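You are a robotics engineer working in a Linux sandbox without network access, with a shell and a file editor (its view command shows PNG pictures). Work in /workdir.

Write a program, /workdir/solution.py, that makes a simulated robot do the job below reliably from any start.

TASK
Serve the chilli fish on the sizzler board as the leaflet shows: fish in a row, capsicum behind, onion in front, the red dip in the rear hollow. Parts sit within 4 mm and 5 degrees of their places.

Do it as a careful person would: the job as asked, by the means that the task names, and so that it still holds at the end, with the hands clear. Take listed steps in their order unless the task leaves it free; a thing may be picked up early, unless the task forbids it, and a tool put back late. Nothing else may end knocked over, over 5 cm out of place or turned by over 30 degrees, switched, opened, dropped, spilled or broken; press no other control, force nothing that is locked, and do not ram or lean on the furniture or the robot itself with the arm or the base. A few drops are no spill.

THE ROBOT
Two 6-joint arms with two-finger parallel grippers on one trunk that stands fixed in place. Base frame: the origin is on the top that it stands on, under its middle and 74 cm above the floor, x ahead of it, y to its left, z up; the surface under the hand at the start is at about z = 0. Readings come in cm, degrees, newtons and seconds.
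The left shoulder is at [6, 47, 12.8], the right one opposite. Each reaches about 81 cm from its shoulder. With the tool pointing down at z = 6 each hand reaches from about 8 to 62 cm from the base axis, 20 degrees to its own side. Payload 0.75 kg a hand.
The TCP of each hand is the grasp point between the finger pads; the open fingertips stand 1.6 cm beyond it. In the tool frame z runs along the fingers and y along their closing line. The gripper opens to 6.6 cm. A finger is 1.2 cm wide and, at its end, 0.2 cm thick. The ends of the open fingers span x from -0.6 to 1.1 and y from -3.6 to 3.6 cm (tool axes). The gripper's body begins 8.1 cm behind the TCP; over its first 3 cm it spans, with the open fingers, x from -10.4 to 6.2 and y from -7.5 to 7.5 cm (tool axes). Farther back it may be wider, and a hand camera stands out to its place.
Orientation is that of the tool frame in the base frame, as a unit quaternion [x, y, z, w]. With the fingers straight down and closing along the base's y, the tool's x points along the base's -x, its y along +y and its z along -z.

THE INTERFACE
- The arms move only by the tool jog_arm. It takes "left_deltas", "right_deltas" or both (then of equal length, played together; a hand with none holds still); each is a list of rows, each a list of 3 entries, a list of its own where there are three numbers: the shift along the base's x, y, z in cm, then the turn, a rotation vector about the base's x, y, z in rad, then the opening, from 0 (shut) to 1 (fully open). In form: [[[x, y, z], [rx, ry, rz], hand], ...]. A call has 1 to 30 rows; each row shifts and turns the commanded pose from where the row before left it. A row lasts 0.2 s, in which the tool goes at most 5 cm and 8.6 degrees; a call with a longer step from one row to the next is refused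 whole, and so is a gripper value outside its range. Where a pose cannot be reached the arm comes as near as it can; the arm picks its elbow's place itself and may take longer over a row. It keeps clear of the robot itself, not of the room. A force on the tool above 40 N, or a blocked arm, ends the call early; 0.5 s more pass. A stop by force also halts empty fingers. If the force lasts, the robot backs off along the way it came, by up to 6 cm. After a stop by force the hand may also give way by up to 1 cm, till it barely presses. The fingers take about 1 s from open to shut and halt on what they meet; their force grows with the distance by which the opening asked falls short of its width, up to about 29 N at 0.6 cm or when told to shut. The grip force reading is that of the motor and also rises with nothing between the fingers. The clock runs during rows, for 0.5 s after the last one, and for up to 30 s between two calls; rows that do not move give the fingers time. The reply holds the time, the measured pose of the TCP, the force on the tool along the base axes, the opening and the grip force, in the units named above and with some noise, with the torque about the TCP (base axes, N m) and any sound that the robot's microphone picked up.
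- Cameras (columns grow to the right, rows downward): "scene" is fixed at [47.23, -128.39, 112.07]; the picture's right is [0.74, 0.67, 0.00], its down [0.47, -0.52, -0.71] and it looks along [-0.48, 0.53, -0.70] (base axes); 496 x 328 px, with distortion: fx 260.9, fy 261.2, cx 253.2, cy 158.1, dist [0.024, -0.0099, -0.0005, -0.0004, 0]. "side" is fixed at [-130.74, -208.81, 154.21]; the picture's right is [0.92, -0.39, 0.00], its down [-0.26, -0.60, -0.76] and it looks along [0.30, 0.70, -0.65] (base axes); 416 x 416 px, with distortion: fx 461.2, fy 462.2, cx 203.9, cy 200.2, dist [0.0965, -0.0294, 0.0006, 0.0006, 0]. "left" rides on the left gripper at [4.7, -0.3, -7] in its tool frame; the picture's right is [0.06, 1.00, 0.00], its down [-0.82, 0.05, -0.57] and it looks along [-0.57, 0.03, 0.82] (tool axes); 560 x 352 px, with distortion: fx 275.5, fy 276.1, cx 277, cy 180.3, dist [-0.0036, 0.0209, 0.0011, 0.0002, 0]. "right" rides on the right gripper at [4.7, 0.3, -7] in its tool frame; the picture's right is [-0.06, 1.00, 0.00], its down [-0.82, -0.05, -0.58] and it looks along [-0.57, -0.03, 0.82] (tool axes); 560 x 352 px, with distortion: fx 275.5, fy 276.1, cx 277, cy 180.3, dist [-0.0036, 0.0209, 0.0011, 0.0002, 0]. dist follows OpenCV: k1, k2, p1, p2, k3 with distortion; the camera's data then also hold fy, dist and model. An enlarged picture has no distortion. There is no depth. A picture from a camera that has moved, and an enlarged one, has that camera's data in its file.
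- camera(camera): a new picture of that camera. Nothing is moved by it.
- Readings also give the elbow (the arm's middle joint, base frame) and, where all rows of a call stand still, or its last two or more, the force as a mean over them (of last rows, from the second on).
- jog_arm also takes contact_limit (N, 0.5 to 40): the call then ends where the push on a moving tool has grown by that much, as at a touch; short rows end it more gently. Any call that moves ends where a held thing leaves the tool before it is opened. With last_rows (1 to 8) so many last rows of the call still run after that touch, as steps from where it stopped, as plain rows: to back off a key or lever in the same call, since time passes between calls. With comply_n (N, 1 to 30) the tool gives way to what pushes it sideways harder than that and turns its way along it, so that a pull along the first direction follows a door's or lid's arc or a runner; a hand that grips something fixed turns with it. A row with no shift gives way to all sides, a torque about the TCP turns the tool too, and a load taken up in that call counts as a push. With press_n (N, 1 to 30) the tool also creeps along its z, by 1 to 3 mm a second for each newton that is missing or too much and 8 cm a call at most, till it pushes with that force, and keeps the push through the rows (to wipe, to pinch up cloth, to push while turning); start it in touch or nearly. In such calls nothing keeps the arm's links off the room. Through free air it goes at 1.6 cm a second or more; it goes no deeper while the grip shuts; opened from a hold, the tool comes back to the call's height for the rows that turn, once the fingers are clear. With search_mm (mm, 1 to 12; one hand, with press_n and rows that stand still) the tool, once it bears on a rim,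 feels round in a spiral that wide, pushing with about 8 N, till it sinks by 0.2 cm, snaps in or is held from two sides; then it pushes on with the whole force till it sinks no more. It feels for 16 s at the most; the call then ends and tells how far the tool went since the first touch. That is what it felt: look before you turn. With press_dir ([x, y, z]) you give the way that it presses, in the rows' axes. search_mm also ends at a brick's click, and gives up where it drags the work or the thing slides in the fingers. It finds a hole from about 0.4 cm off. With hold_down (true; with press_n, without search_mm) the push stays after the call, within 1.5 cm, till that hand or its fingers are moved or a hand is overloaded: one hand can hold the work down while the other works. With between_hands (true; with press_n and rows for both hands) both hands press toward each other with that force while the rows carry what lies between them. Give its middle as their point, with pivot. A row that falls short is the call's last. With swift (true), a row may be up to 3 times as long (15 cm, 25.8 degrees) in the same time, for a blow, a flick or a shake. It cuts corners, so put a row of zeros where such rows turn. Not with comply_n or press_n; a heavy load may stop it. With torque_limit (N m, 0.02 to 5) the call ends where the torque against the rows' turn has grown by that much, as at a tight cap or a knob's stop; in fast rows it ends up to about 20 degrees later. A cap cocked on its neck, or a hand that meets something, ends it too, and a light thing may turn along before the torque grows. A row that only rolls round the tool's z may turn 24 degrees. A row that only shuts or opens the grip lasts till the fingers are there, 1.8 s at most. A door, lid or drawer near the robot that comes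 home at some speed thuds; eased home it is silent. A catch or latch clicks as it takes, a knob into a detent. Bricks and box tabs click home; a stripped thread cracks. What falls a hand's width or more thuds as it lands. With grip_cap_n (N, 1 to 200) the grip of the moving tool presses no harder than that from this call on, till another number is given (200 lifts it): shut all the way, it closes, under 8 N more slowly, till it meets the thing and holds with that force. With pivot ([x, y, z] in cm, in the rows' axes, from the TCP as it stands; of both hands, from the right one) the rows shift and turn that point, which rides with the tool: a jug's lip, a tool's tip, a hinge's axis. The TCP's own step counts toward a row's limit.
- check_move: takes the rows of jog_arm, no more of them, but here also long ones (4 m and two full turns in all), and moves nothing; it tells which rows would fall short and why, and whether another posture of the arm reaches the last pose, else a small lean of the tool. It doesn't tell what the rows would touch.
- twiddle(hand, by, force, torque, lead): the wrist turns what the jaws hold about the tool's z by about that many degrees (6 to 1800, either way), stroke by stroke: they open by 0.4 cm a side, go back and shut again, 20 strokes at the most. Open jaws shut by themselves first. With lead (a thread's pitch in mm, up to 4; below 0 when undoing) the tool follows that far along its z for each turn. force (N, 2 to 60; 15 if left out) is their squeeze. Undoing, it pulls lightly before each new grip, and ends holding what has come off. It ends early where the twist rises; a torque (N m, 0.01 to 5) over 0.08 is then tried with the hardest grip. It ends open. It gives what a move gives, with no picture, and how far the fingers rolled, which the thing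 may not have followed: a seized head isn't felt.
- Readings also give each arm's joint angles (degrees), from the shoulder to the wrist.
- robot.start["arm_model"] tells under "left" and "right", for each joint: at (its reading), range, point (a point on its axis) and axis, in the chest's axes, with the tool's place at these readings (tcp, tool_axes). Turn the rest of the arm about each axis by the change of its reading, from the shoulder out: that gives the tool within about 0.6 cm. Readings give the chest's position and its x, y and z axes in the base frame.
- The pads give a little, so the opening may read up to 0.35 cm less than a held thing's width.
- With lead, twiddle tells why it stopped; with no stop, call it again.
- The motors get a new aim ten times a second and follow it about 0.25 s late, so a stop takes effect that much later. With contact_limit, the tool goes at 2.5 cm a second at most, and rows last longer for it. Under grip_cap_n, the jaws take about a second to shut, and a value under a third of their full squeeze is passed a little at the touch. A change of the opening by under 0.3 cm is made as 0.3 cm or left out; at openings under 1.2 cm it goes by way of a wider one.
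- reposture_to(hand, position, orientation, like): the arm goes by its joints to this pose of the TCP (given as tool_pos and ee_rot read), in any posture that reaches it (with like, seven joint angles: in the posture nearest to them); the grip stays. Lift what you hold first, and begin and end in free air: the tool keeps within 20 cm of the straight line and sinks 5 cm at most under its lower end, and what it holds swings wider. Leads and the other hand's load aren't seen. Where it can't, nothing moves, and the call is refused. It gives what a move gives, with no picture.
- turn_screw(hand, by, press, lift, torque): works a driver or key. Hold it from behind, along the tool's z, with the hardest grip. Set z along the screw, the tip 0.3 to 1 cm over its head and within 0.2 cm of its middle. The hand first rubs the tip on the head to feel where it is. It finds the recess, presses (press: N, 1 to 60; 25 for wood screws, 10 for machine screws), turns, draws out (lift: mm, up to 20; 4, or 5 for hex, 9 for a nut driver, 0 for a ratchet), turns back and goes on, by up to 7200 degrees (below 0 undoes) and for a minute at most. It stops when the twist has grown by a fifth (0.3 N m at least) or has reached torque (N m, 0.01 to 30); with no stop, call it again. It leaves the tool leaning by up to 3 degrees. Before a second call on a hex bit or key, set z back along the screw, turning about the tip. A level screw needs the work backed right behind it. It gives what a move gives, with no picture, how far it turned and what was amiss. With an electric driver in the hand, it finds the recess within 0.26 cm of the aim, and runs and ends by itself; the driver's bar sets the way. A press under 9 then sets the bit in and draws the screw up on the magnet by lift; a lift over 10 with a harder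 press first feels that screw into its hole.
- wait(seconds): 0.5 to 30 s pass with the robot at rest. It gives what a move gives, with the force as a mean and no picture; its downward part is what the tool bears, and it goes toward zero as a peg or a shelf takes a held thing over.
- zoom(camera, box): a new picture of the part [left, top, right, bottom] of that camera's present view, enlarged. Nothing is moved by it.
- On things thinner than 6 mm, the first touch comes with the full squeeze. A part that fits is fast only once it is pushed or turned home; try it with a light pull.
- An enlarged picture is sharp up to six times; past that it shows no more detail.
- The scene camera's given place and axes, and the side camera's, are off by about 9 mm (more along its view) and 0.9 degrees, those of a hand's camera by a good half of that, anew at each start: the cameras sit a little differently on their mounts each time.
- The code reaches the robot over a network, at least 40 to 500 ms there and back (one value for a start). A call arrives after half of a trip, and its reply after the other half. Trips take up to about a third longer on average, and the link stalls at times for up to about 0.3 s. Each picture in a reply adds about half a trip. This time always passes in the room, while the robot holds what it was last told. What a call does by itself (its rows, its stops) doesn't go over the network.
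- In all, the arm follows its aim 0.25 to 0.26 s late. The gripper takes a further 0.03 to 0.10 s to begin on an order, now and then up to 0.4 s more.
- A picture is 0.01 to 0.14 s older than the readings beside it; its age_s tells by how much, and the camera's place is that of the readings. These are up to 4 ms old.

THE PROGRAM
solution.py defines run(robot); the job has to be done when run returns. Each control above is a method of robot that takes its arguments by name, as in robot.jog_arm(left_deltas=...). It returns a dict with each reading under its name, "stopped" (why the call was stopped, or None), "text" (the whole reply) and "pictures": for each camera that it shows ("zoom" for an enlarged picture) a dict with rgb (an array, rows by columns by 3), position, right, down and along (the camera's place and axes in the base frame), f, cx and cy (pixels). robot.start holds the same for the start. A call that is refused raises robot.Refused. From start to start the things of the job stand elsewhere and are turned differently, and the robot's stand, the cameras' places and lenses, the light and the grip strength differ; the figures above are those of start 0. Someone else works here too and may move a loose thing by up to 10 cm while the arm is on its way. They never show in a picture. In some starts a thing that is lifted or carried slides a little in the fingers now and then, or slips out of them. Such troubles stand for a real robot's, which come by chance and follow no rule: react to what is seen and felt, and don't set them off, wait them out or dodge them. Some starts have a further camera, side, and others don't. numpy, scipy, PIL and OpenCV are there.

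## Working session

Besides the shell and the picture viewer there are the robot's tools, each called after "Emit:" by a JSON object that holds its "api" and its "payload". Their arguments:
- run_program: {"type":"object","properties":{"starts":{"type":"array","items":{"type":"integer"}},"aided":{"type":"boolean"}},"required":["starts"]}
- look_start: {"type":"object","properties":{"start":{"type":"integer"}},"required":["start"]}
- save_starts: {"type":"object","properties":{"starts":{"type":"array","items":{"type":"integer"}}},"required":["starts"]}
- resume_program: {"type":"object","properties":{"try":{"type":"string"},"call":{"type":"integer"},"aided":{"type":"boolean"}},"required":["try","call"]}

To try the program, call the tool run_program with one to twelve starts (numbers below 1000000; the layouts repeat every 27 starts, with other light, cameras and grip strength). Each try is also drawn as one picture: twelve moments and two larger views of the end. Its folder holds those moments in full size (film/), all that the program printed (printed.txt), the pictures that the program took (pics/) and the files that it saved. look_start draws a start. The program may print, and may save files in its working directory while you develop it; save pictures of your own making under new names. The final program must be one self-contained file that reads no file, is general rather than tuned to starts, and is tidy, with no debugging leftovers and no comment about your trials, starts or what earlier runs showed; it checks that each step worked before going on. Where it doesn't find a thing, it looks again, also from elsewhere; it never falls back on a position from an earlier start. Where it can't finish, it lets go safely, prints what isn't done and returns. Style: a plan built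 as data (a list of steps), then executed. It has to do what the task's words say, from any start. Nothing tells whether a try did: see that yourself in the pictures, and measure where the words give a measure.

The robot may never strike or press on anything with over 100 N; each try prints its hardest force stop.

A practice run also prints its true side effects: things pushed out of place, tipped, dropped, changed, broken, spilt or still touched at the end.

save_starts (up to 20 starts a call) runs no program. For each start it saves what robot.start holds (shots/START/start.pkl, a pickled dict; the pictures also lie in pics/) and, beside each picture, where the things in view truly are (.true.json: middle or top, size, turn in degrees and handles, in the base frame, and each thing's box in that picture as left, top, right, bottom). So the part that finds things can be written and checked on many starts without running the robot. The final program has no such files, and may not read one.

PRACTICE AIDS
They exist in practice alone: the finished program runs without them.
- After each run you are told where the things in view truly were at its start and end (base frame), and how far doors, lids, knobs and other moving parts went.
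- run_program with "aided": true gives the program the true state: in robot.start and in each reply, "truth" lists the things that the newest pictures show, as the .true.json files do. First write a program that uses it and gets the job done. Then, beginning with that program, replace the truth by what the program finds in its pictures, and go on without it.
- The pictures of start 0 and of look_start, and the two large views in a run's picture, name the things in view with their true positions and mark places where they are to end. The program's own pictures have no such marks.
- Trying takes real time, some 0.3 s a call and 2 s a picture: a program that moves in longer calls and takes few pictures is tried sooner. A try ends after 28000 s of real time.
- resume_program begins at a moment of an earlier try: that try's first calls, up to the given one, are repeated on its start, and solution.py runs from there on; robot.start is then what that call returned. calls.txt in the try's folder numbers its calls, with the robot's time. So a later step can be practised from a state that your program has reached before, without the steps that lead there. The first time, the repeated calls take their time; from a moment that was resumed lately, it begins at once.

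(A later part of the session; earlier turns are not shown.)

```bash
cd /workdir; cat src/45_sight.py src/50_calib.py src/55_kinds.py
```

```text
# ------------------------------------------------------------------ finding and measuring

Match = collections.namedtuple("Match", "points normals pixels expected")
Fit = collections.namedtuple("Fit", "frame share count doubt")


def match_outline(shape, view, frame, reach, blocked=None):
    """Pairs the outline of a shape at a pose with the edges that a view shows near it."""
    points, normals = shape.outline(view, frame)
    visible, found, pixels = find_edges(view, view.colour(shape.colour), place(frame, points), normals, reach, blocked)
    return Match(points[found], normals[found], pixels[found], visible.sum())


def cover(view, clouds):
    """The pixels behind the fingers and behind other things, which are given as convex clouds of points."""
    mask = np.zeros(view.hidden.shape, np.uint8)
    for cloud in clouds:
        if view.local(cloud)[:, 2].min() > 1:
            cv2.fillConvexPoly(mask, cv2.convexHull(np.int32(np.clip(view.project(cloud), -2000, 2000))), 1)
    return np.maximum(view.hidden, cv2.dilate(mask, np.ones((5, 5), np.uint8)))


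def fit(shape, views, guess, sigma, reach=0.5, others=(), pivot=(0, 0, 0)):
    """The pose at which a shape's outline lies on the edges in some views, within reach cm of a guess.

    sigma tells how far the guess may be off at the shape's pivot: three shifts and three turns (rad).
    The result also tells what share of the outline in view fits, how many points that is, and by how
    many cm a pixel's error could move the pivot sideways.
    """
    frame, about, fringe = guess, pose(pivot), shape.fringe
    scales = [view.focal / np.linalg.norm(view.eye - place(guess, pivot)) for view in views]
    covers = [cover(view, others) for view in views]
    for width in (reach, reach, reach / 2, min(reach / 3, 0.2), 0.12):
        reaches = [max(3, round(width * scale)) for scale in scales]
        matches = [match_outline(shape, view, frame, *rest) for view, *rest in zip(views, reaches, covers)]
        for _ in range(2):
            blocks, errors = [], []
            for view, match in zip(views, matches):
                points = place(frame, match.points)
                slope = view.slope(points, match.normals)
                blocks.append(np.c_[slope, np.cross(points - place(frame, pivot), slope), np.ones(len(points))])
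                errors.append(((view.project(points) - match.pixels) * match.normals).sum(1) + fringe)
            errors = np.concatenate(errors)
            prior = np.r_[offset(guess @ about, frame @ about), fringe - shape.fringe]
            step = robust_step(np.vstack(blocks), errors, max(reaches) / 3, prior, [*sigma, 0.4])
            frame, fringe = shifted(frame @ about, step[:6]) @ inverse(about), fringe + step[6]
    fitting = np.exp(-0.5 * (errors / max(1.3, 0.06 * max(scales))) ** 2)
    jacobian = np.vstack(blocks) * fitting[:, None]
    spread = np.linalg.inv(jacobian.T @ jacobian + np.diag(np.r_[sigma, 0.4] ** -2))[:2, :2]
    share = fitting.sum() / max(sum(match.expected for match in matches), 20)
    return Fit(frame, share, fitting.sum(), np.linalg.norm(spread, 2) ** 0.5)


def edge_strength(shape, views, frame):
    """How clearly an outline shows as an edge, whether the inside is the darker or the lighter."""
    strengths = [0.0]
    for view in views:
        points, normals = shape.outline(view, frame)
        points = place(frame, points)
        steps = np.arange(-4, 4.1)[:, None] * view.focal / np.linalg.norm(view.eye - frame[:3, 3]) / 12
        lines = view.project(points)[:, None] + steps * normals[:, None]
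        strengths += list(np.abs(np.diff(sample(view.light, lines))).max(1)[view.sees(points)])
    return np.percentile(strengths, 35)


class Overhead:
    """A map of one colour seen from above, pieced together from views."""
    cell = 0.4
    grid = np.stack(np.broadcast_arrays(*np.meshgrid(np.arange(8, 62, cell), np.arange(-72, 76, cell)), 0.0), -1)

    def __init__(self, views, colour, heights):
        points = self.grid + np.asarray(heights)[..., None] * UP
        total, self.seen = np.zeros(points.shape[:2]), np.zeros(points.shape[:2])
        for view in views:
            pixels = view.project(points)
            steep = np.clip(unit(view.eye - points)[..., 2] - 0.45, 0, 1)
            weight = (sample(view.hidden, pixels, 1) < 0.5) * steep ** 4
            total += weight * sample(view.colour(colour), pixels)
            self.seen += weight
        self.value = total / (self.seen + 1e-12)

    def find(self, length, width, yaws, count, border=1.1):
        """The level poses at which the colour best fills a box and not its border, each with its score up to 1."""
        votes = ((2 * self.value - 1) * (self.seen > 1e-7)).astype(np.float32)
        half = int((np.hypot(length, width) / 2 + border) / self.cell) + 2
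        grid = np.stack(np.meshgrid(*[np.arange(-half, half + 1) * self.cell] * 2), -1)
        radius, scores = min(length / 2, width / 2, 2.5), []
        for yaw in yaws:
            local = np.abs(grid @ flat(yaw=yaw)[:2, :2]) - [length / 2 - radius, width / 2 - radius]
            beyond = np.linalg.norm(np.maximum(local, 0), axis=-1) + np.minimum(local.max(-1), 0) - radius
            inside, outside = (beyond < 0) & (beyond > -3), (beyond > border / 3) & (beyond < border * 4 / 3)
            kernel = np.float32(inside / inside.sum() - outside / outside.sum()) / 2
            scores.append(cv2.filter2D(votes, -1, kernel, borderType=cv2.BORDER_CONSTANT))
        best, turns, found = np.max(scores, 0), np.argmax(scores, 0), []
        for _ in range(count):
            spot = np.unravel_index(best.argmax(), best.shape)
            found.append((flat(*self.grid[spot][:2], 0, yaws[turns[spot]]), best[spot]))
            best[np.linalg.norm(self.grid - self.grid[spot], axis=-1) < max(2.6, length / 2)] = -1
        return found


# ------------------------------------------------------------------ calibration

def finger_edges(gap):
    points, tangents = [], []
    for side in (1, -1):
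        corners = finger_points(FINGER, gap, side)
        for start, count, low, high in ((0, 20, 0, 0.96), (2, 6, 0.2, 0.8), (3, 24, 0.03, 1)):
            edge = corners[start + 1] - corners[start]
            points.append(corners[start] + np.linspace(low, high, count)[:, None] * edge)
            tangents.append(np.tile(edge * side, (count, 1)))
    return np.vstack(points), np.vstack(tangents)


def calibrate_mount(arm, views):
    """Finds how the camera sits on the hand from the fingers' edges. Tells what share of them fit."""
    points, tangents = finger_edges(views[0].gap)
    dark = np.min([view.colour("dark") for view in views], axis=0)
    view, nothing = copy.copy(views[0]), np.zeros_like(dark)
    view.frame = arm.given_mount
    normals, soft = view.normals(points, tangents), cv2.GaussianBlur(dark, (0, 0), 2)
    grid = np.arange(-1.2, 1.21, 0.15)
    shifts = np.stack(np.meshgrid(grid, grid, 1.4 * grid), -1).reshape(-1, 3)
    pixels = view.project(points - shifts[:, None])
    contrast = (sample(soft, pixels - 4 * normals) - sample(soft, pixels + 4 * normals)).sum(1)
    view.frame = moved(view.frame, shifts[contrast.argmax()])
    for reach in (8, 5, 3, 3):
        normals = view.normals(points, tangents)
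        visible, found, pixels = find_edges(view, dark, points, normals, reach, nothing)
        for _ in range(3):
            errors = ((view.project(points) - pixels) * normals).sum(1)[found]
            slope = view.slope(points, normals)[found]
            jacobian = -np.c_[slope, np.cross(points[found] - view.eye, slope)]
            step = robust_step(jacobian / 0.5, errors / 0.5, reach / 2, offset(arm.given_mount, view.frame),
                               [0.45] * 3 + [0.007] * 3)
            view.frame = shifted(view.frame, step)
    arm.mount = view.frame
    return (np.abs(errors) < 1).sum() / max(visible.sum(), 1)


def calibrate_joints(views, board):
    """Fits the arms' joint biases and the board's pose to the board's outline in all views."""
    arms = list({view.arm.side: view.arm for view in views}.values())
    sigma = np.r_[np.tile(np.radians([1.2, 0.7, 0.7, 3, 2, 4]), len(arms)), 5, 5, 0.3]
    for reach in (24, 24, 16, 10, 6, 4, 3):
        matches = [match_outline(BOARD_SHAPE, view, board, reach) for view in views]
        for _ in range(3):
            blocks, errors = [], []
            for view, match in zip(views, matches):
                points = place(board, match.points)
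                slope = view.slope(points, match.normals)
                _, joints, axes = view.arm.forward(view.reading + view.arm.bias)
                block = np.zeros((len(points), len(sigma)))
                column = 6 * arms.index(view.arm)
                block[:, column:column + 6] = -(np.cross(axes, points[:, None] - joints) * slope[:, None]).sum(2)
                block[:, -3:] = np.c_[slope[:, :2], np.cross(points - board[:3, 3], slope)[:, 2]]
                blocks.append(block)
                errors.append(((view.project(points) - match.pixels) * match.normals).sum(1))
            prior = np.r_[np.concatenate([arm.bias for arm in arms]), 0, 0, 0]
            step = robust_step(np.vstack(blocks), np.concatenate(errors), max(reach / 4, 1.0), prior, sigma)
            for arm, change in zip(arms, step[:-3].reshape(-1, 6)):
                arm.bias = arm.bias + change
            board = shifted(board, np.r_[step[-3:-1], 0, 0, 0, step[-1]])
            for view in views:
                view.update()
    shares = [(np.abs(error) < 2).sum() / max(match.expected, 1) for error, match in zip(errors, matches)]
    return board, shares


# ------------------------------------------------------------------ kinds of things and how to take them

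TIP = np.array([0.3, 0.0, 1.6])
LEANS = (0, 10, -10, 20, -20, 30, -30)

# How far a finger opens beyond a thing, how far it then keeps from others, and what that costs in a plan.
Room = collections.namedtuple("Room", "opening keep cost")
ROOMS = [Room(0.7, 0.35, 0.0), Room(0.45, 0.2, 0.6), Room(0.27, 0.1, 2.0)]

Grip = collections.namedtuple("Grip", "tool pinch width cost")
Blot = collections.namedtuple("Blot", "colour length width z x")


def hand_cloud(gap, shut):
    """Points on the lower faces of the hand, and where its fingertips pass as they close from gap to shut."""
    finger = [block(np.linspace(-0.3, 0.95, 4), (shut / 2, (shut + gap) / 4 + 0.1), [TIP[2]])]
    for rise in (0, 0.3, 0.6, 1.0, 1.5, 2.0, 2.7, 3.5, 5.0):
        xs = np.linspace(-0.3 - 0.37 * rise, 0.95 + 0.2 * rise, 4)
        finger += [block(xs, [gap / 2 + 0.2 + 0.43 * rise], [TIP[2] - rise]), block(xs[::3], [gap / 2], [TIP[2] - rise])]
    finger = np.vstack(finger)
    body = block(np.linspace(-10.4, 6.2, 6), np.linspace(-7.5, 7.5, 6), [-8.1])
    return np.vstack([finger, finger * [1, -1, 1], body, block((3, 6.5), (-2.5, 0, 2.5), [-6])])


def pinches(point, yaw, width, tips, cost=0.0, roll=0.0):
    """Grips that close on a point of a thing, along its y turned by yaw and roll, from both sides and leaning.

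    tips gives, for some heights of the fingertips over the thing's foot, what they cost in a plan.
    """
    grips = []
    for tip, extra in tips.items():
        pinch = np.r_[point[:2], max(point[2], tip + 0.25)]
        line = flat(*pinch, yaw) @ pose(rotation=turn([np.radians(roll), 0, 0]))
        for lean in LEANS:
            sine, cosine = np.sin(np.radians(lean)), np.cos(np.radians(lean))
            aside = 0.5 * sine
            depth = (pinch[2] - tip - abs(0.6 * sine) + aside * sine) / cosine
            pad = TIP + [aside, 0, -depth]
            grips += [Grip(line @ tool_pose((0, 0, 0), side, lean) @ pose(-pad), pinch, width, cost + extra + lean ** 2 / 400)
                      for side in (0, 180)]
    return grips


def layers(points, heights):
    """The outlines of a rounded body, each with the height that it reaches."""
    hulls = [cv2.convexHull(np.float32(points[points[:, 2] >= low, :2]))[:, 0] for low in (0, *heights[:-1])]
    return [at_height(hull, high) for hull, high in zip(hulls, heights)]


class Kind:
    """What is known of a kind of thing.

    shape is its outline in a picture and blot the patch of colour that it is found by. levels are
    its tops and hollows, later ones drawn over earlier ones. bears tells whether others stand on it,
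    turns in how many ways it looks the same, and drop from how high it is let go.
    """

    def __init__(self, name, count, shape, blot, levels, grips=(), force=5, bears=False, turns=1, drop=-0.08,
                 brush=0.0):
        self.name, self.count, self.shape, self.blot, self.levels = name, count, shape, blot, levels
        self.grips, self.force, self.bears, self.turns, self.drop = grips, force, bears, turns, drop
        self.cloud = np.vstack([*levels, *(level * [0.85, 0.85, 0] for level in levels)])
        self.brush = brush
        self.middle = np.array([blot.x, 0, blot.z])
        self.hands = [np.array([place(grip.tool, hand_cloud(opening(grip, room), grip.width)) for grip in grips])
                      for room in ROOMS]


def opening(grip, room):
    return min(grip.width + 2 * room.opening, FULL_GAP)


def chunk(name, colour, fringe):
    skin = chunk_skin(colour, fringe)
    lengthwise = pinches((0, 0.25, 0.8), 90, 3.6, {0.35: 0, 0.55: 1.0}, 0.2)
    across = pinches((0, 0, 1.4), 0, 2.45, {0.5: 0, 0.85: 0.3, 1.1: 0.8, 1.35: 2.0})
    return Kind(name, 2, skin, Blot("is " + name, 3.3, 2.2, 1.2, 0), layers(skin.points, (1.1, 1.4, 1.7)), lengthwise + across)


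def fish():
    skin, tips = fish_skin(), {0.6: 0, 1.0: 0.5, 1.45: 2.0}
    lengthwise = [pinches((0, y, 1.3), 90, 4.55, tips, cost) for y, cost in ((0.2, 0), (-0.2, 0.5), (0.6, 0.7))]
    across = [pinches((x, 0.08, 1.3), 0, 3.3, tips, cost) for x, cost in ((0, 0.2), (-0.6, 0.8), (0.6, 0.8))]
    return Kind("fish", 5, skin, Blot("is fish", 4.2, 3.0, 1.2, 0), layers(skin.points, (1.6, 1.9, 2.2, 2.45)),
                sum(lengthwise + across, []))


def dip(name, shape):
    return Kind(name + " dip", 1, shape, Blot("is " + name, 4.8, 4.8, 2.7, 0), [at_height(circle(2.8), 3.4)],
                pinches((0, 0, 3.3), 0, 5.6, {2.2: 0}), force=10, turns=24)


DISH_SEAT = flat(-4.5, 2.6, 1.4)
HOLLOWS = {"chilli dip": (13.8, 6.8), "soy dip": (13.8, -0.2), "lime": (13.8, -7.0)}
SPOON_SEAT = flat(-4.8, -7.8, 1.4)

KINDS = {kind.name: kind for kind in [
    Kind("board", 1, BOARD_SHAPE, Blot("wood", 36.6, 22, 2.0, 0),
         [at_height(rounded_box(36.6, 22, 1.3), 2.0), place(DISH_SEAT, at_height(rounded_box(22.8, 13.9, 1.5), 0)),
          place(SPOON_SEAT, at_height(rounded_box(20, 4.4, 1), 0)),
          *(at_height(circle(radius) + spot, 1.4) for spot, radius in zip(HOLLOWS.values(), (2.3, 2.3, 1.8)))],
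         bears=True, turns=2),
    Kind("tray", 2, Patch(rounded_box(24, 30, 1.6), 1.3, "pale"), Blot("is tray", 24, 30, 1.0, 0),
         [at_height(rounded_box(24, 30, 1.6), 1.3), at_height(rounded_box(23.3, 29.3, 1.3), 0.4)], bears=True, turns=2),
    Kind("dish", 1, Leaf(LEAF_EDGE, 0.45, "leaf"), Blot("is leaf", 18.8, 10.2, 0.45, 0),
         [at_height(rounded_box(26.6, 4.4, 0.5), 2.0), at_height(rounded_box(23.4, 14.5, 2), 2.0),
          at_height(rounded_box(21.7, 12.8, 1.4), 0.45)],
         pinches((0, 6.75, 1.3), 0, 0.7, {0.55: 0}, roll=-18) + pinches((0, -6.75, 1.3), 0, 0.7, {0.55: 0}, roll=18),
         force=200, bears=True, drop=0.35, brush=0.45),
    dip("chilli", Dip(2.62, "bright red", -0.45)),
    dip("soy", Dip(2.79, "dark", 0.2)),
    chunk("capsicum", "green", -0.5),
    chunk("onion", "purple", -0.3),
    fish(),
    Kind("lime", 1, Patch(circle(1.625), 2.1, "flesh", 0.25), Blot("is lime", 3.9, 3.9, 2.0, 0), [at_height(circle(2.03), 2.1)],
         pinches((0, 0, 1.9), 0, 4.05, {1.1: 0, 1.5: 1.0}), turns=24),
    Kind("spoon", 1, handle_skin(), Blot("is handle", 8.6, 1.6, 1.0, 5.03),
         [at_height(rounded_box(6, 0.8, 0.3) + [-2, 0], 1.2), at_height(circle(1.0) * [2.7, 1.9] + [-6.7, 0], 1.2),
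          at_height(rounded_box(8.7, 1.35, 0.2) + [5.03, 0], 1.42)],
         [grip for x, cost in ((2.3, 0), (3.8, 1.0)) for grip in pinches((x, 0, 0.9), 0, 1.4, {0.4: 0, 0.75: 1.0, 1.1: 2.5}, cost)],
         force=15),
]}
```

```bash
cd /workdir; cat src/60_scene.py src/65_route.py
```

```text
# ------------------------------------------------------------------ the table and what is on it

class Thing:
    def __init__(self, kind, frame):
        self.kind, self.frame = kind, frame

    def cloud(self):
        return place(self.frame, self.kind.cloud)

    def levels(self):
        return [place(self.frame, level) for level in self.kind.levels]

    def outside(self, spot):
        """How far a spot lies outside of the thing, seen from above; below 0 within it."""
        hull = cv2.convexHull(np.float32(self.cloud()[:, :2]))
        return -cv2.pointPolygonTest(hull, (float(spot[0]), float(spot[1])), True)


class Relief:
    """A map of heights, from the levels of some bodies."""
    cell, corner, size = 0.1, np.array([0.0, -80.0]), (800, 1600)

    def __init__(self, bodies):
        self.maps = {0: np.zeros(self.size, np.float32)}
        for levels in bodies:
            layer = np.zeros(self.size, np.float32)
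            for level in levels:
                corners = np.int32((level[:, :2] - self.corner) / self.cell * 16)[:, ::-1]
                cv2.fillConvexPoly(layer, np.ascontiguousarray(corners), float(level[:, 2].max()), shift=4)
            np.maximum(self.maps[0], layer, out=self.maps[0])

    def top(self, points, keep=0):
        """The greatest height within keep cm of points."""
        if keep not in self.maps:
            width = 2 * round(keep / self.cell) + 1
            self.maps[keep] = cv2.dilate(self.maps[0], cv2.getStructuringElement(cv2.MORPH_ELLIPSE, (width, width)))
        cells = np.clip(np.rint((points[..., :2] - self.corner) / self.cell), 0, np.array(self.size) - 1).astype(int)
        return self.maps[keep][cells[..., 0], cells[..., 1]]


def cloth_levels(views):
    """The outline of the napkin, as something to keep the fingers off."""
    overhead = Overhead(views, "is cloth", 0.5)
    labels, count = ndimage.label(ndimage.binary_opening(closed(np.float32(overhead.value)) > 0.5, iterations=5))
    sizes = np.bincount(labels.ravel())[1:]
    if count == 0 or sizes.max() * overhead.cell ** 2 < 80:
        return []
    return [at_height(cv2.convexHull(np.float32(overhead.grid[labels == sizes.argmax() + 1][:, :2]))[:, 0], 0.9)]


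class Scene:
    """The things on the table as last seen, all standing level at the height of what is under them."""

    def __init__(self, views):
        self.things, self.fixtures = [], []
        for kind in KINDS.values():
            self.find(kind, views)
            if kind.name == "board" and self.things:
                self.fixtures = [self.leaflet_levels(), cloth_levels(views)]

    def all(self, name):
        return [thing for thing in self.things if thing.kind.name == name]

    def one(self, name):
        if not self.all(name):
            raise Trouble("the %s is not to be seen" % name)
        return self.all(name)[0]

    def missing(self):
        return [name for name, kind in KINDS.items() if len(self.all(name)) < kind.count]

    def leaflet_levels(self):
        """The leaflet leans back behind the board: steps that keep the hands out of that space."""
        x, y = self.one("board").frame[:2, 3]
        return [at_height(rounded_box(40, 44, 1) + [x + 36 + 0.72 * z, y], z + 1) for z in range(26)]

    def relief(self, without=None):
        return Relief(self.fixtures + [thing.levels() for thing in self.things if thing is not without])

    def bearers(self, kind):
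        """The things that one of a kind may stand on."""
        return [thing for thing in self.things if thing.kind.bears and thing.kind is not kind and kind.grips]

    def standing(self, kind, frame):
        """A pose set level on what lies under it."""
        spread = block((-0.25, 0, 0.25), (-0.25, 0, 0.25), [0]) * [kind.blot.length, kind.blot.width, 0]
        foot = place(frame, kind.middle + spread)
        result = levelled(frame, kind.middle)
        result[2, 3] = np.median(Relief([thing.levels() for thing in self.bearers(kind)]).top(foot))
        return result

    def in_front(self, thing):
        return [other.cloud() for other in self.things if other is not thing and not other.kind.bears]

    def find(self, kind, views):
        """Adds the things of a kind that the views show: first by their colour, then by their outline."""
        blot = kind.blot
        floor = Relief([thing.levels() for thing in self.bearers(kind)]).top(Overhead.grid)
        overhead = Overhead(views, blot.colour, ndimage.median_filter(floor, 7) + blot.z)
        if not kind.grips:
            sweeps = [range(-135, -45, 3), range(-45, 45, 3)]
        else:
            sweeps = [[0] if kind.turns > 2 else range(0, 180, 5 if blot.length > 6 else 20)]
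        candidates = []
        for yaws in sweeps:
            patches = overhead.find(blot.length, blot.width, yaws, kind.count + 8)
            patches = [(frame, score) for frame, score in patches if score > 0.3 and not self.taken(kind, frame)]
            for frame, score in patches[:kind.count + 1]:
                found = self.settle(kind, frame, views)
                note("find", kind.name, "%.2f" % score, frame[:2, 3], "%.2f" % found.share)  #DBG
                if found.share > 0.45:
                    candidates.append((score * found.share, found.frame))
        for _, frame in sorted(candidates, key=lambda candidate: -candidate[0]):
            if len(self.all(kind.name)) < kind.count and not self.taken(kind, frame @ flat(blot.x)):
                self.things.append(Thing(kind, self.standing(kind, frame)))

    def taken(self, kind, patch):
        """Whether a patch of colour belongs to the leaflet, the napkin or a thing already found."""
        spot = patch[:3, 3]
        if self.fixtures and Relief(self.fixtures).top(spot) > (0 if kind.name in ("dish", "lime") else 1):
            return True
        rivals = [thing for thing in self.things
                  if not thing.kind.bears or thing.kind is kind or (kind.name, thing.kind.name) == ("spoon", "dish")]
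        return any(thing.outside(spot) < 0.3 for thing in rivals)

    def settle(self, kind, patch, views):
        """Fits a kind's outline, either way round, to a patch of its colour in the views that show it best."""
        chosen, fits = nearest(views, patch[:3, 3], 3 if kind.grips else 10), []
        for side in (0, 180) if kind.turns == 1 else (0,):
            found = Fit(patch @ flat(yaw=side) @ flat(-kind.blot.x), 0, 0, 0)
            for reach in (1.0, 0.5):
                found = fit(kind.shape, chosen, self.standing(kind, found.frame), (1, 1, 0.1, 0.005, 0.005, 0.3), reach,
                            self.in_front(None), kind.middle)
            fits.append(found)
        if kind.name == "spoon":
            return max(fits, key=lambda found: edge_strength(
                BOWL_SHAPE, nearest(views, place(found.frame, BOWL_SHAPE.points.mean(0))), found.frame))
        return max(fits, key=lambda found: found.share)

    def align(self, view, bearer, spot):
        """Corrects the arm's drift so that, round a spot, a bearer shows where it is known to stand."""
        pivot = place(inverse(bearer.frame), spot)
        found = fit(bearer.kind.shape, [view], bearer.frame, (0.3, 0.3, 0.15, 0.01, 0.01, 0.01), 0.8,
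                    self.in_front(bearer), pivot)
        note("   align", bearer.kind.name, "%.2f %d" % found[1:], offset(bearer.frame @ pose(pivot), found.frame @ pose(pivot)) * [1, 1, 1, 57, 57, 57])  #DBG
        if found.share < 0.45 or found.count < 15:
            return False
        view.arm.drift = bearer.frame @ inverse(found.frame) @ view.arm.drift
        view.update()
        return True

    def track(self, thing, view, reach=0.7):
        """Takes up a thing's pose from a view. Gives how much higher it seems than it should stand, if it is seen."""
        kind, middle = thing.kind, thing.kind.middle
        sigma = (0.6, 0.6, 0.12, 0.01, 0.01, 0.2 if kind.turns == 1 else 0.001)
        found = fit(kind.shape, [view], thing.frame, sigma, reach, self.in_front(thing), middle)
        thing.found = found  #DBG
        if found.share < 0.55:
            return None
        thing.frame = self.standing(kind, found.frame)
        return place(found.frame, middle)[2] - place(thing.frame, middle)[2]


def nearest(views, spot, count=3):
    """The views that show a spot from nearest and most steeply."""
    def merit(view):
        ring = spot + at_height(circle(2.5, 8), 0)
        return view.sees(ring).mean() ** 2 * unit(view.eye - spot)[2] ** 3 / np.linalg.norm(view.eye - spot)
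    return sorted(views, key=merit)[-count:]


# ------------------------------------------------------------------ choosing grips and ways

# A place for a thing: its pose on the bearer that it is measured against, and what using it costs in a plan.
Station = collections.namedtuple("Station", "bearer frame cost")
Leg = collections.namedtuple("Leg", "arm grip start end cost")

LEG_COST = 5.0
BOARD_RESTS = [(9.2, -7.7), (9.6, 8.2)]
TRAY_RESTS = [(x, y) for x in (-7.5, 0, 7.5) for y in (-10, -3.5, 3.5, 10)]


def rests(scene, thing, relief):
    """Free, level places on the board and the trays where a thing can wait for another grip."""
    spots = [(bearer, spot) for bearer in scene.all("board") for spot in BOARD_RESTS]
    spots += [(bearer, spot) for bearer in scene.all("tray") for spot in TRAY_RESTS]
    inside = np.vstack([thing.kind.cloud * share for share in (1.1, 0.7, 0.4)])
    floors, stations = Relief([bearer.levels() for bearer in scene.bearers(thing.kind)]), []
    for bearer, spot in spots:
        for yaw in range(0, 360, 30):
            frame = bearer.frame @ flat(*spot, 0, yaw)
            frame[2, 3] = floors.top(frame[:3, 3])
            footprint = place(frame, inside)
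            even = relief.top(footprint, 0.35).max() - floors.top(place(frame, inside * 0.6)).min() < 0.05
            if even and frame[2, 3] in (np.float32(0.4), 2.0):
                stations.append(Station(bearer, frame, 0.0))
    return stations


def room_costs(kind, frames, grips, relief):
    """For grips on a thing at some poses, the index of the most room that the hand finds; len(ROOMS) for none."""
    rooms = np.full(len(grips), len(ROOMS))
    for index in reversed(range(len(ROOMS))):
        chosen = np.flatnonzero(rooms == index + 1)
        points = kind.hands[index][grips[chosen]] @ frames[chosen, :3, :3].transpose(0, 2, 1) + frames[chosen, None, :3, 3]
        clear = (points[..., 2] + kind.brush > relief.top(points, ROOMS[index].keep) + 0.12).all(1)
        rooms[chosen[clear]] = index
    return rooms


def room_for(kind, frame, grip, relief):
    index = room_costs(kind, frame[None], np.array([[other is grip for other in kind.grips].index(True)]), relief)[0]
    return ROOMS[index] if index < len(ROOMS) else None


def shunned(tools, mishaps):
    """A cost on tool poses near those at which something went wrong."""
    cost = np.zeros(tools.shape[:-2])
    for mishap in mishaps:
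        distance = np.linalg.norm(tools[..., :3, 3] - mishap[:3, 3], axis=-1)
        twist = np.linalg.norm(tools[..., :3, :3] - mishap[:3, :3], axis=(-2, -1))
        cost += 2.5 * np.exp(-(distance / 0.7) ** 2 - (twist / 0.4) ** 2)
    return cost


def first_leg(scene, arms, thing, goal, mishaps):
    """The first pick and put of the cheapest route that takes a thing to a station, by way of rests if need be."""
    kind, relief = thing.kind, scene.relief(thing)
    turns = [flat(yaw=yaw) for yaw in np.arange(kind.turns) * 360 / kind.turns]
    stations = [Station(None, thing.frame @ spin, np.inf) for spin in turns]
    stations += [goal._replace(frame=goal.frame @ spin) for spin in turns] + rests(scene, thing, relief)
    starts, goals = slice(0, len(turns)), slice(len(turns), 2 * len(turns))
    frames = np.array([station.frame for station in stations])
    tools = frames[:, None] @ np.array([grip.tool for grip in kind.grips])
    costs = np.array([2 * np.maximum(arm.strain(tools), arm.strain(moved(tools, 5 * UP))) for arm in arms])
    where, which = np.nonzero(np.isfinite(costs).any(0))
    rooms = np.concatenate([room_costs(kind, frames[where[first:first + 4000]], which[first:first + 4000], relief)
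                            for first in range(0, len(where) + 1, 4000)])
    costs[:, where, which] += np.array([room.cost for room in ROOMS] + [np.inf])[rooms]
    costs += shunned(tools, mishaps) + [grip.cost / 2 + LEG_COST / 2 for grip in kind.grips]
    extra = np.array([station.cost for station in stations])
    to_go = np.full(len(stations), np.inf)
    for _ in range(4):
        to_go[goals] = 0
        onward = costs + (to_go + extra)[:, None]
        to_go = (costs + onward.min(1, keepdims=True)).min((0, 2))
    total = costs[:, starts] + onward.min(1, keepdims=True)
    arm, start, grip = np.unravel_index(total.argmin(), total.shape)
    return Leg(arms[arm], kind.grips[grip], frames[start], stations[onward[arm, :, grip].argmin()], total.min())
```

```bash
cd /workdir; cat src/70_work.py src/80_plan.py dev/log.py dev/dbg.py
```

```text
# ------------------------------------------------------------------ the work

# Places for the hands, as x, y to the hand's own side, yaw toward that side, and lean.
PARK = (26, 40, 0, 0)
SURVEYS = [[(22, 12, 0, -12), (38, 16, 0, -6), (41, 34, 0, -6), (24, 32, 0, -12), (25, 52, 0, -12), (41, 52, 0, -6)],
           [(32, 58, 0, -12), (34, 46, 70, -6), (34, 42, -70, -6), (32, 24, -90, -6), (30, 8, -90, -6), (30, 6, 0, -6)]]
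# Where the hands look at the board from, as x, y to the hand's own side and z, to calibrate the joints.
BOARD_LOOKS = [(-4, 36, 14), (2, 28, 24), (10, 24, 16), (0, 10, 14), (-14, 6, 13), (-12, 18, 25), (-18, 24, 13)]


def slide_of(tool):
    """The way up that runs along the fingers' faces."""
    return unit(UP - tool[2, 1] * tool[:3, 1])


class Waiter:
    """Serves things with both arms, one arm at a time."""

    def __init__(self, robot):
        self.arms = [Arm(robot, side) for side in ("left", "right")]
        self.scene = None
        self.load = None            # the thing in hand, the arm, and the thing's pose in the tool frame
        self.aim = None             # the tool pose last tried
        self.mishaps = []

    # Looking round.

    def stand(self, arm, x, y, yaw, lean):
        arm.drift = np.eye(4)
        goal = tool_pose((x, arm.sign * y, 23), arm.sign * yaw, lean)
        if self.scene is None:
            arm.follow([arm.drawn_in(tool) for tool in arm.way(goal, 3.0)[1:]])
        else:
            self.travel(arm, goal)

    def park(self, arm):
        if apart(arm.pose, flat(PARK[0], arm.sign * PARK[1])) > 3:
            self.stand(arm, *PARK)

    def sweep(self, places):
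        views = []
        for arm, other in (self.arms, self.arms[::-1]):
            self.park(other)
            arm.set_gap(FULL_GAP)
            for spot in places:
                self.stand(arm, *spot)
                views.append(arm.look())
        return views

    def calibrate(self):
        """Finds how the cameras sit and how far the joints' readings are off, and takes in the scene."""
        views = self.sweep(SURVEYS[0])
        for arm in self.arms:
            share = calibrate_mount(arm, [view for view in views if view.arm is arm])
            note("mount", arm.side, "%.2f" % share)  #DBG
            if share < 0.6:
                raise Trouble("the %s camera does not show the fingers as it should" % arm.side)
        for view in views:
            view.update()
        board, score = Overhead(views, "wood", 2.0).find(36.6, 22, range(-180, 0, 3), 1)[0]
        if score < 0.3:
            raise Trouble("the board is not to be seen")
        for arm, other in (self.arms[::-1], self.arms):
            self.park(other)
            for x, y, z in BOARD_LOOKS:
                spot, target = place(flat(*board[:3, 3]), [(x, arm.sign * y, z), (0, arm.sign * 4, 2)])
                toward = target - spot
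                lean = np.clip(np.degrees(np.arctan2(np.hypot(*toward[:2]) + 4, 7 - toward[2])) - 28, -12, 15)
                goal = arm.drawn_in(tool_pose(spot, np.degrees(np.arctan2(toward[1], toward[0])), lean))
                if arm.strain(moved(goal, -0.5 * UP)) <= 1 or arm.strain(goal) <= 1:
                    arm.follow([arm.drawn_in(tool) for tool in arm.way(goal, 3.0)[1:]])
                    views.append(arm.look())
        board, shares = calibrate_joints(views, board)
        note("board", board[:2, 3], yaw_of(board), np.array(shares), *(np.degrees(arm.bias) for arm in self.arms))  #DBG
        if np.median(shares) < 0.6:
            raise Trouble("the views of the board do not agree")
        self.survey(views)

    def survey(self, views=None):
        """Takes in the whole scene anew; looks again from elsewhere if something is missing."""
        views = views or self.sweep(SURVEYS[0])
        self.scene = Scene(views)
        if self.scene.missing():
            self.scene = Scene(views + self.sweep(SURVEYS[1]))
        note("survey, missing", self.scene.missing())  #DBG

    def glance(self, arm, spot, bearer):
        """A new view, aligned with the bearer round a spot. Tells also whether that showed where it should."""
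        view = arm.look()
        dishes = [dish for dish in self.scene.all("dish") if dish in self.served and bearer.kind.name == "board"]
        for dish in dishes:
            self.scene.align(view, dish, spot)
        return view, self.scene.align(view, bearer, spot) or bearer.kind.name == "tray"

    def bearer_of(self, thing):
        spot = place(thing.frame, thing.kind.middle)
        return min(self.scene.bearers(thing.kind), key=lambda bearer: (max(bearer.outside(spot), 0), -bearer.frame[2, 3]))

    def watch(self, arm, thing):
        """Measures a standing thing and its neighbours from where the hand is."""
        spot = place(thing.frame, thing.kind.middle)
        view, aligned = self.glance(arm, spot, self.bearer_of(thing))
        height = self.scene.track(thing, view)
        note("   watch", thing.kind.name, "%.2f %d" % thing.found[1:], thing.frame[:3, 3], "%.1f" % yaw_of(thing.frame), height, truly(view, thing))  #DBG
        if height is None or not aligned:
            raise Trouble("the %s is not where it was" % (thing.kind.name if aligned else self.bearer_of(thing).kind.name))
        for other in self.scene.things:
            if other is not thing and not other.kind.bears and other not in self.served and other.outside(spot) < 6:
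                self.scene.track(other, view, 0.4)
        arm.drift = moved(arm.drift, -height * UP)

    def inspect(self, thing):
        """Brings a hand's camera over a thing and measures it."""
        spot = place(thing.frame, thing.kind.cloud.mean(0) * [1, 1, 0] + UP)
        distance = 12 + 0.6 * np.ptp(thing.kind.cloud[:, 0])
        choices = []
        for arm in self.arms:
            for yaw in range(0, 360, 15):
                for lean in (0, -8, 10, 20, 30):
                    tool = tool_pose(spot, yaw, lean) @ pose(-arm.mount[:3, 3] - distance * np.array([-0.3, 0, 0.95]))
                    way = np.linalg.norm(offset(arm.pose, tool) * [1, 1, 1, 10, 10, 10])
                    choices.append((2 * arm.strain(tool) + abs(lean + 3) / 15 + way / 25 + shunned(tool, self.mishaps), arm, tool))
        cost, arm, self.aim = min(choices, key=lambda choice: choice[0])
        if np.isinf(cost):
            raise Trouble("the %s is out of reach" % thing.kind.name)
        self.take_over(arm)
        self.travel(arm, self.aim)
        self.watch(arm, thing)

    # Moving.

    def take_over(self, arm):
        for other in self.arms:
            if other is not arm:
                self.park(other)

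    def travel(self, arm, goal, step=2.5):
        """Takes the hand and what it holds to a pose, or as near above it as keeps them clear of everything."""
        points, margin = hand_cloud(arm.gap, arm.gap), 1.5
        if self.load:
            points, margin = np.vstack([points, place(self.load.hold, self.load.thing.kind.cloud)]), 1.0
        relief = self.scene.relief(self.load and self.load.thing)
        tools = arm.way(goal, step)
        lifts = []
        for tool in tools:
            spots = place(arm.drawn_in(moved(tool, 3 * UP)), points) - 3 * UP
            lifts.append(max((relief.top(spots, 1.2) + margin - spots[:, 2]).max(), 0))
        lifts = ndimage.maximum_filter1d(lifts, 3)
        if lifts[0] > 0.3:
            arm.follow(arm.way(arm.drawn_in(moved(tools[0], lifts[0] * UP)), 1.5)[1:])
        if apart(arm.pose, goal) > 8:
            arm.drift = np.eye(4)
        tools = [arm.drawn_in(moved(tool, lift * UP)) for tool, lift in zip(tools, lifts)]
        arm.follow(tools[1:])
        if arm.miss(tools[-1]) > 0.8:
            arm.go(tools[-1], within=0.8)

    def pick(self, arm, thing, grip):
        kind = thing.kind
        self.aim = thing.frame @ grip.tool
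        self.take_over(arm)
        self.travel(arm, self.aim @ pose((0, 0, -6)))
        self.watch(arm, thing)
        room = room_for(kind, thing.frame, grip, self.scene.relief(thing))
        if room is None:
            raise Trouble("there is no room for the fingers at the %s" % kind.name)
        arm.set_gap(opening(grip, room))
        above = kind.cloud[:, 2].max() + 0.5 - place(grip.tool, TIP)[2]
        for height, step in ((max(above, 1.5), 1.5), (0, 0.6)):
            tool = thing.frame @ grip.tool
            arm.go(moved(tool, height * slide_of(tool)), step, 0.12, 2)
            self.watch(arm, thing)
        self.aim = thing.frame @ grip.tool
        note("  at", room, offset(arm.pose, self.aim), arm.force)  #DBG
        if arm.miss(self.aim) > 0.15:
            arm.go(self.aim, 0.3, 0.1, 1)
        if arm.pose[2, 3] - self.aim[2, 3] > 0.3:
            raise Trouble("the fingers do not get down beside the %s" % kind.name)
        arm.set_gap(0, grip_cap_n=kind.force)
        note("  shut", arm.gap, grip.width, arm.reply[arm.side + "_finger_force"])  #DBG
        if not max(grip.width - 0.75, 0.2) < arm.gap < grip.width + 0.35:
            raise Trouble("the fingers did not close on the %s as they should" % kind.name)
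        self.load = Load(arm, thing, grip, inverse(arm.pose) @ thing.frame, Station(self.bearer_of(thing), thing.frame, 0))
        lever = np.linalg.norm(kind.cloud - grip.pinch, axis=1).max()
        arm.go(arm.drawn_in(moved(arm.pose, (0.8 + 0.3 * lever) * UP)), 0.8)
        self.feel(arm.look())

    def feel(self, view):
        """Measures how the thing in hand lies between the fingers."""
        arm, thing, grip, hold, _ = self.load
        if arm.gap < max(grip.width - 1.2, 0.15):
            raise Trouble("the %s has left the fingers" % thing.kind.name)
        kind, guess, fits = thing.kind, view.tool @ hold, []
        turn_sigma = (0.04, 0.04, 0.001) if kind.turns > 1 else (0.08, 0.08, 0.08)
        sigma = (0.1, 0.1, 0.1, 0.08, 0.08, 0.03) if kind.bears else (0.3, 0.3, 0.15, *turn_sigma)
        sag = unit(np.cross(place(guess, kind.cloud.mean(0)) - place(guess, grip.pinch), -UP))
        for angle in (0, 7, 14, -7, 21, -14, 28, -21):
            swung = shifted(guess @ pose(grip.pinch), np.r_[0, 0, 0, sag * np.radians(angle)]) @ pose(-grip.pinch)
            fits.append(fit(kind.shape, [view], swung, sigma, 0.7, (), grip.pinch))
            if fits[-1].share > 0.75:
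                break
        found = max(fits, key=lambda found: found.share)
        note("   feel", len(fits), "%.2f %d" % found[1:], offset(guess @ pose(grip.pinch), found.frame @ pose(grip.pinch)) * [1, 1, 1, 57, 57, 57], "tilt %.1f gap %.2f" % (tilt_of(found.frame), arm.gap), truly(view, thing, found.frame))  #DBG
        if found.share < 0.4:
            raise Trouble("the %s does not lie in the fingers as it should" % kind.name)
        self.load = self.load._replace(hold=inverse(view.tool) @ found.frame)

    def setting(self, frame):
        """The tool pose that sets the thing in hand down at a pose, and how much higher it first touches."""
        arm, thing, grip, hold, _ = self.load
        held = frame @ grip.tool @ hold
        level = levelled(held, grip.pinch)
        if thing.kind.turns > 1:
            frame = frame @ flat(yaw=yaw_of(level) - yaw_of(frame))
            return moved(held @ inverse(hold), frame[:3, 3] - level[:3, 3]), 0.0
        return frame @ inverse(level) @ held @ inverse(hold), level[2, 3] - place(held, thing.kind.cloud)[:, 2].min()

    def put(self, station):
        arm, thing, grip, _, _ = self.load
        kind, frame = thing.kind, station.frame
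        self.aim = frame @ grip.tool
        self.travel(arm, self.setting(frame)[0])
        for stage in ("over", "near", "down"):
            view, aligned = self.glance(arm, place(frame, grip.pinch * [1, 1, 0]), station.bearer)
            if not aligned:
                raise Trouble("the %s is not where it was" % station.bearer.kind.name)
            self.feel(view)
            tool, touch = self.setting(frame)
            note("  put", stage, offset(arm.pose, tool) * [1, 1, 1, 57, 57, 57], "%.2f" % touch)  #DBG
            if stage == "over":
                arm.go(arm.drawn_in(moved(tool, max(arm.pose[2, 3] - tool[2, 3], touch + 1) * UP)), 1.0, 0.15, 2)
            elif stage == "near":
                arm.go(moved(tool, (touch + 0.85) * UP), 0.8, 0.08, 3)
            else:
                if arm.miss(moved(tool, (arm.pose[2, 3] - tool[2, 3]) * UP)) > 0.08:
                    arm.go(moved(tool, (touch + 0.8) * UP), 0.3, 0.06, 2)
                arm.go(moved(tool, kind.drop * UP), 0.4, 0.3, 1)
        note("  set", offset(arm.pose, tool) * [1, 1, 1, 57, 57, 57], arm.force)  #DBG
        room = room_for(kind, frame, grip, self.scene.relief(thing)) or ROOMS[-1]
        arm.set_gap(max(opening(grip, room), arm.gap + 0.6))
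        thing.frame, self.load = frame, None
        self.withdraw(arm)

    def withdraw(self, arm):
        arm.follow(arm.way(moved(arm.pose, 2.8 * slide_of(arm.pose)), 0.6)[1:])

    def let_go(self):
        """After trouble: sets down what is still held where it came from, and lifts the hands clear."""
        if self.load and self.load.arm.gap > 0.2:
            arm, _, _, _, origin = self.load
            tool = self.setting(origin.frame)[0]
            try:
                self.travel(arm, tool)
                arm.go(tool, 0.5, 0.3, 1)
            except Trouble:
                pass
        self.load = None
        for arm in self.arms:
            if arm.pose[2, 3] < 15:
                arm.set_gap(max(arm.grip * FULL_GAP, arm.gap + 0.6))
                arm.follow([arm.drawn_in(tool) for tool in arm.way(moved(arm.pose, 5 * slide_of(arm.pose)), 1.0)[1:]])

    # Serving.

    def goal(self, step):
        bearer = self.scene.one(step.on)
        return Station(bearer, bearer.frame @ step.seat, 0.0)

    def choose(self, step):
        """The thing for a step: the one at its place, or else the loose one that is easiest to bring there."""
        goal = self.goal(step)
        loose = [thing for thing in self.scene.all(step.what) if thing not in self.served]
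        if not loose:
            raise Trouble("no %s is to be seen" % step.what)
        near = min(loose, key=lambda thing: apart(thing.frame, goal.frame))
        if len(loose) == 1 or apart(near.frame, goal.frame) < 3.5:
            return near
        return min(loose, key=lambda thing: first_leg(self.scene, self.arms, thing, goal, self.mishaps).cost
                   + apart(thing.frame, goal.frame) / 50)

    def serve(self, step, slack):
        """Brings a thing to its place and checks it there; slack widens what is let pass."""
        thing = self.choose(step)
        for moves in range(7):
            self.inspect(thing)
            goal = self.goal(step)
            shift = apart(thing.frame, goal.frame)
            twist = abs(wrap(yaw_of(thing.frame) - yaw_of(goal.frame))) * (thing.kind.turns == 1)
            note("CHECK", step.what, moves, "%.2f %.1f" % (shift, twist), "t=%d" % self.arms[0].reply["t"])  #DBG
            ease = min(1 + slack + 0.2 * max(moves - 2, 0), 1.7)
            if shift < ease * step.shift and twist < ease * step.twist:
                return thing
            leg = first_leg(self.scene, self.arms, thing, goal, self.mishaps)
            if np.isinf(leg.cost):
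                raise Trouble("there is no way to bring the %s to its place" % step.what)
            note("LEG", leg.arm.side, leg.grip.pinch, leg.grip.width, "tip %.2f lean %d" % (place(leg.grip.tool, TIP)[2], tilt_of(leg.grip.tool @ pose(rotation=DOWN))), "cost %.1f" % leg.cost, leg.start[:2, 3], "->", leg.end.frame[:3, 3], "%d" % yaw_of(leg.end.frame))  #DBG
            thing.frame = leg.start
            self.pick(leg.arm, thing, leg.grip)
            self.put(leg.end)
        raise Trouble("the %s does not stay in its place" % step.what)


Load = collections.namedtuple("Load", "arm thing grip hold origin")


# ------------------------------------------------------------------ the plan

# What goes on what, its seat there, and how many cm and degrees it may be off.
Step = collections.namedtuple("Step", "what on seat shift twist")

PLAN = [
    Step("dish", "board", DISH_SEAT, 0.2, 1.2),
    *(Step("fish", "dish", flat(4.1 * slot, 0, 0.45, 90), 0.2, 2.5) for slot in range(-2, 3)),
    *(Step("capsicum", "dish", flat(x, 4.1, 0.45), 0.2, 2.5) for x in (-4.5, 4.5)),
    *(Step("onion", "dish", flat(x, -4.1, 0.45), 0.2, 2.5) for x in (-4.5, 4.5)),
    *(Step(dip, "board", flat(*HOLLOWS[dip], 1.4), 0.2, 2.5) for dip in ("soy dip", "chilli dip")),
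    Step("spoon", "board", SPOON_SEAT, 0.2, 2.0),
    Step("lime", "board", flat(*HOLLOWS["lime"], 1.4), 0.2, 2.5),
]


def run(robot):
    waiter = Waiter(robot)
    waiter.served = []
    waiter.calibrate()
    for slack in (0, 0.6):
        waiter.served = []
        for number, step in enumerate(PLAN):
            for attempt in range(3):
                try:
                    waiter.served.append(waiter.serve(step, slack))
                    break
                except Trouble as trouble:
                    note("TROUBLE", step.what, trouble)  #DBG
                    waiter.mishaps.append(waiter.aim)
                    waiter.let_go()
                    waiter.survey()
                    waiter.served = []
                    for done in PLAN[:number]:
                        waiter.served.append(waiter.choose(done))
            else:
                print("not done:", step.what)
                return
    for arm in waiter.arms:
        waiter.park(arm)
import pickle, time
class Logged:
    def __init__(s,robot):
        s._r=robot;s.start=robot.start;s.Refused=robot.Refused;s.log=[];s.tag=None
        s._add('start',{},robot.start)
    def _add(s,n,kw,o):
        c={k:v for k,v in o.items() if k!='pictures'}
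        c['pictures']={k:{a:b for a,b in p.items() if a!='rgb'} for k,p in o.get('pictures',{}).items()}
        s.log.append(dict(call=n,kw=kw,out=c,tag=s.tag))
    def __getattr__(s,n):
        f=getattr(s._r,n)
        def g(**kw):
            o=f(**kw);s._add(n,kw,o);return o
        return g
    def dump(s):
        pickle.dump(s.log,open('log.pkl','wb'))
np.set_printoptions(precision=2,suppress=True,linewidth=200)
def note(*a):
    with open('notes.txt','a') as f: print(*[('%.2f'%x if isinstance(x,float) else x) for x in a],file=f)
def truly(view,thing,frame=None):
    """truth of the thing relative to the true board, against the belief relative to the believed board"""
    r=view.arm.robot;T=r.log[-1]['out'].get('truth')
    if not T: return ''
    for t in T:
        if 'board' in t['name']: r.board=t
    frame=thing.frame if frame is None else frame;kind=thing.kind
    C=[t for t in T if kind.name in t['name']]
    if not C or not r.board: return ''
    B=W[0].scene.one('board').frame;M=B@inverse(flat(*r.board['centre'][:2],0,r.board['yaw']))
    c=place(frame,[0,0,kind.cloud[:,2].max()/2]);t=min(C,key=lambda t:np.linalg.norm(place(M,t['centre'])-c))
    return 'TRUE-est %s yaw %.1f tilt %s pic %d'%(place(M,t['centre'])-c,wrap(t['yaw']+yaw_of(M)-yaw_of(frame)),t['tilt'],len(r.log)-1)
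W=[]
_init=Waiter.__init__
def _i(s,robot): W.append(s);_init(s,robot)
Waiter.__init__=_i
_run=run
def run(robot):
    robot=Logged(robot);robot.board=None
    for t in robot.start.get('truth',[]):
        if 'board' in t['name']: robot.board=t
    try: _run(robot)
    except Exception:
        import traceback;note(traceback.format_exc());raise
    finally: robot.dump()
FITS=[]
_fit=fit
def fit(shape,views,guess,sigma,reach=.5,others=(),pivot=(0,0,0)):
    r=_fit(shape,views,guess,sigma,reach,others,pivot)
    if len(views)==1:
        v=views[0];FITS.append(dict(i=len(v.arm.robot.log)-1,kind=[k for k in KINDS if KINDS[k].shape is shape][0],guess=guess,sigma=sigma,reach=reach,others=[np.float32(cv2.convexHull(np.float32(v.project(o)))) for o in others if v.local(o)[:,2].min()>1],pivot=pivot,found=tuple(r),frame=v.frame,tool=v.tool,mount=v.arm.mount))
    return r
_dump=Logged.dump
def _d(s): _dump(s);pickle.dump(FITS,open('fits.pkl','wb'))
Logged.dump=_d
_go=Arm.go
def _g(s,goal,*a,**k):
    try: _go(s,goal,*a,**k)
    except Trouble:
        note('GO FAILED',len(s.robot.log),offset(s.pose,goal)*[1,1,1,57,57,57],goal[:3,3],s.force,s.strain(goal),np.degrees(s.reading));raise
Arm.go=_g
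```

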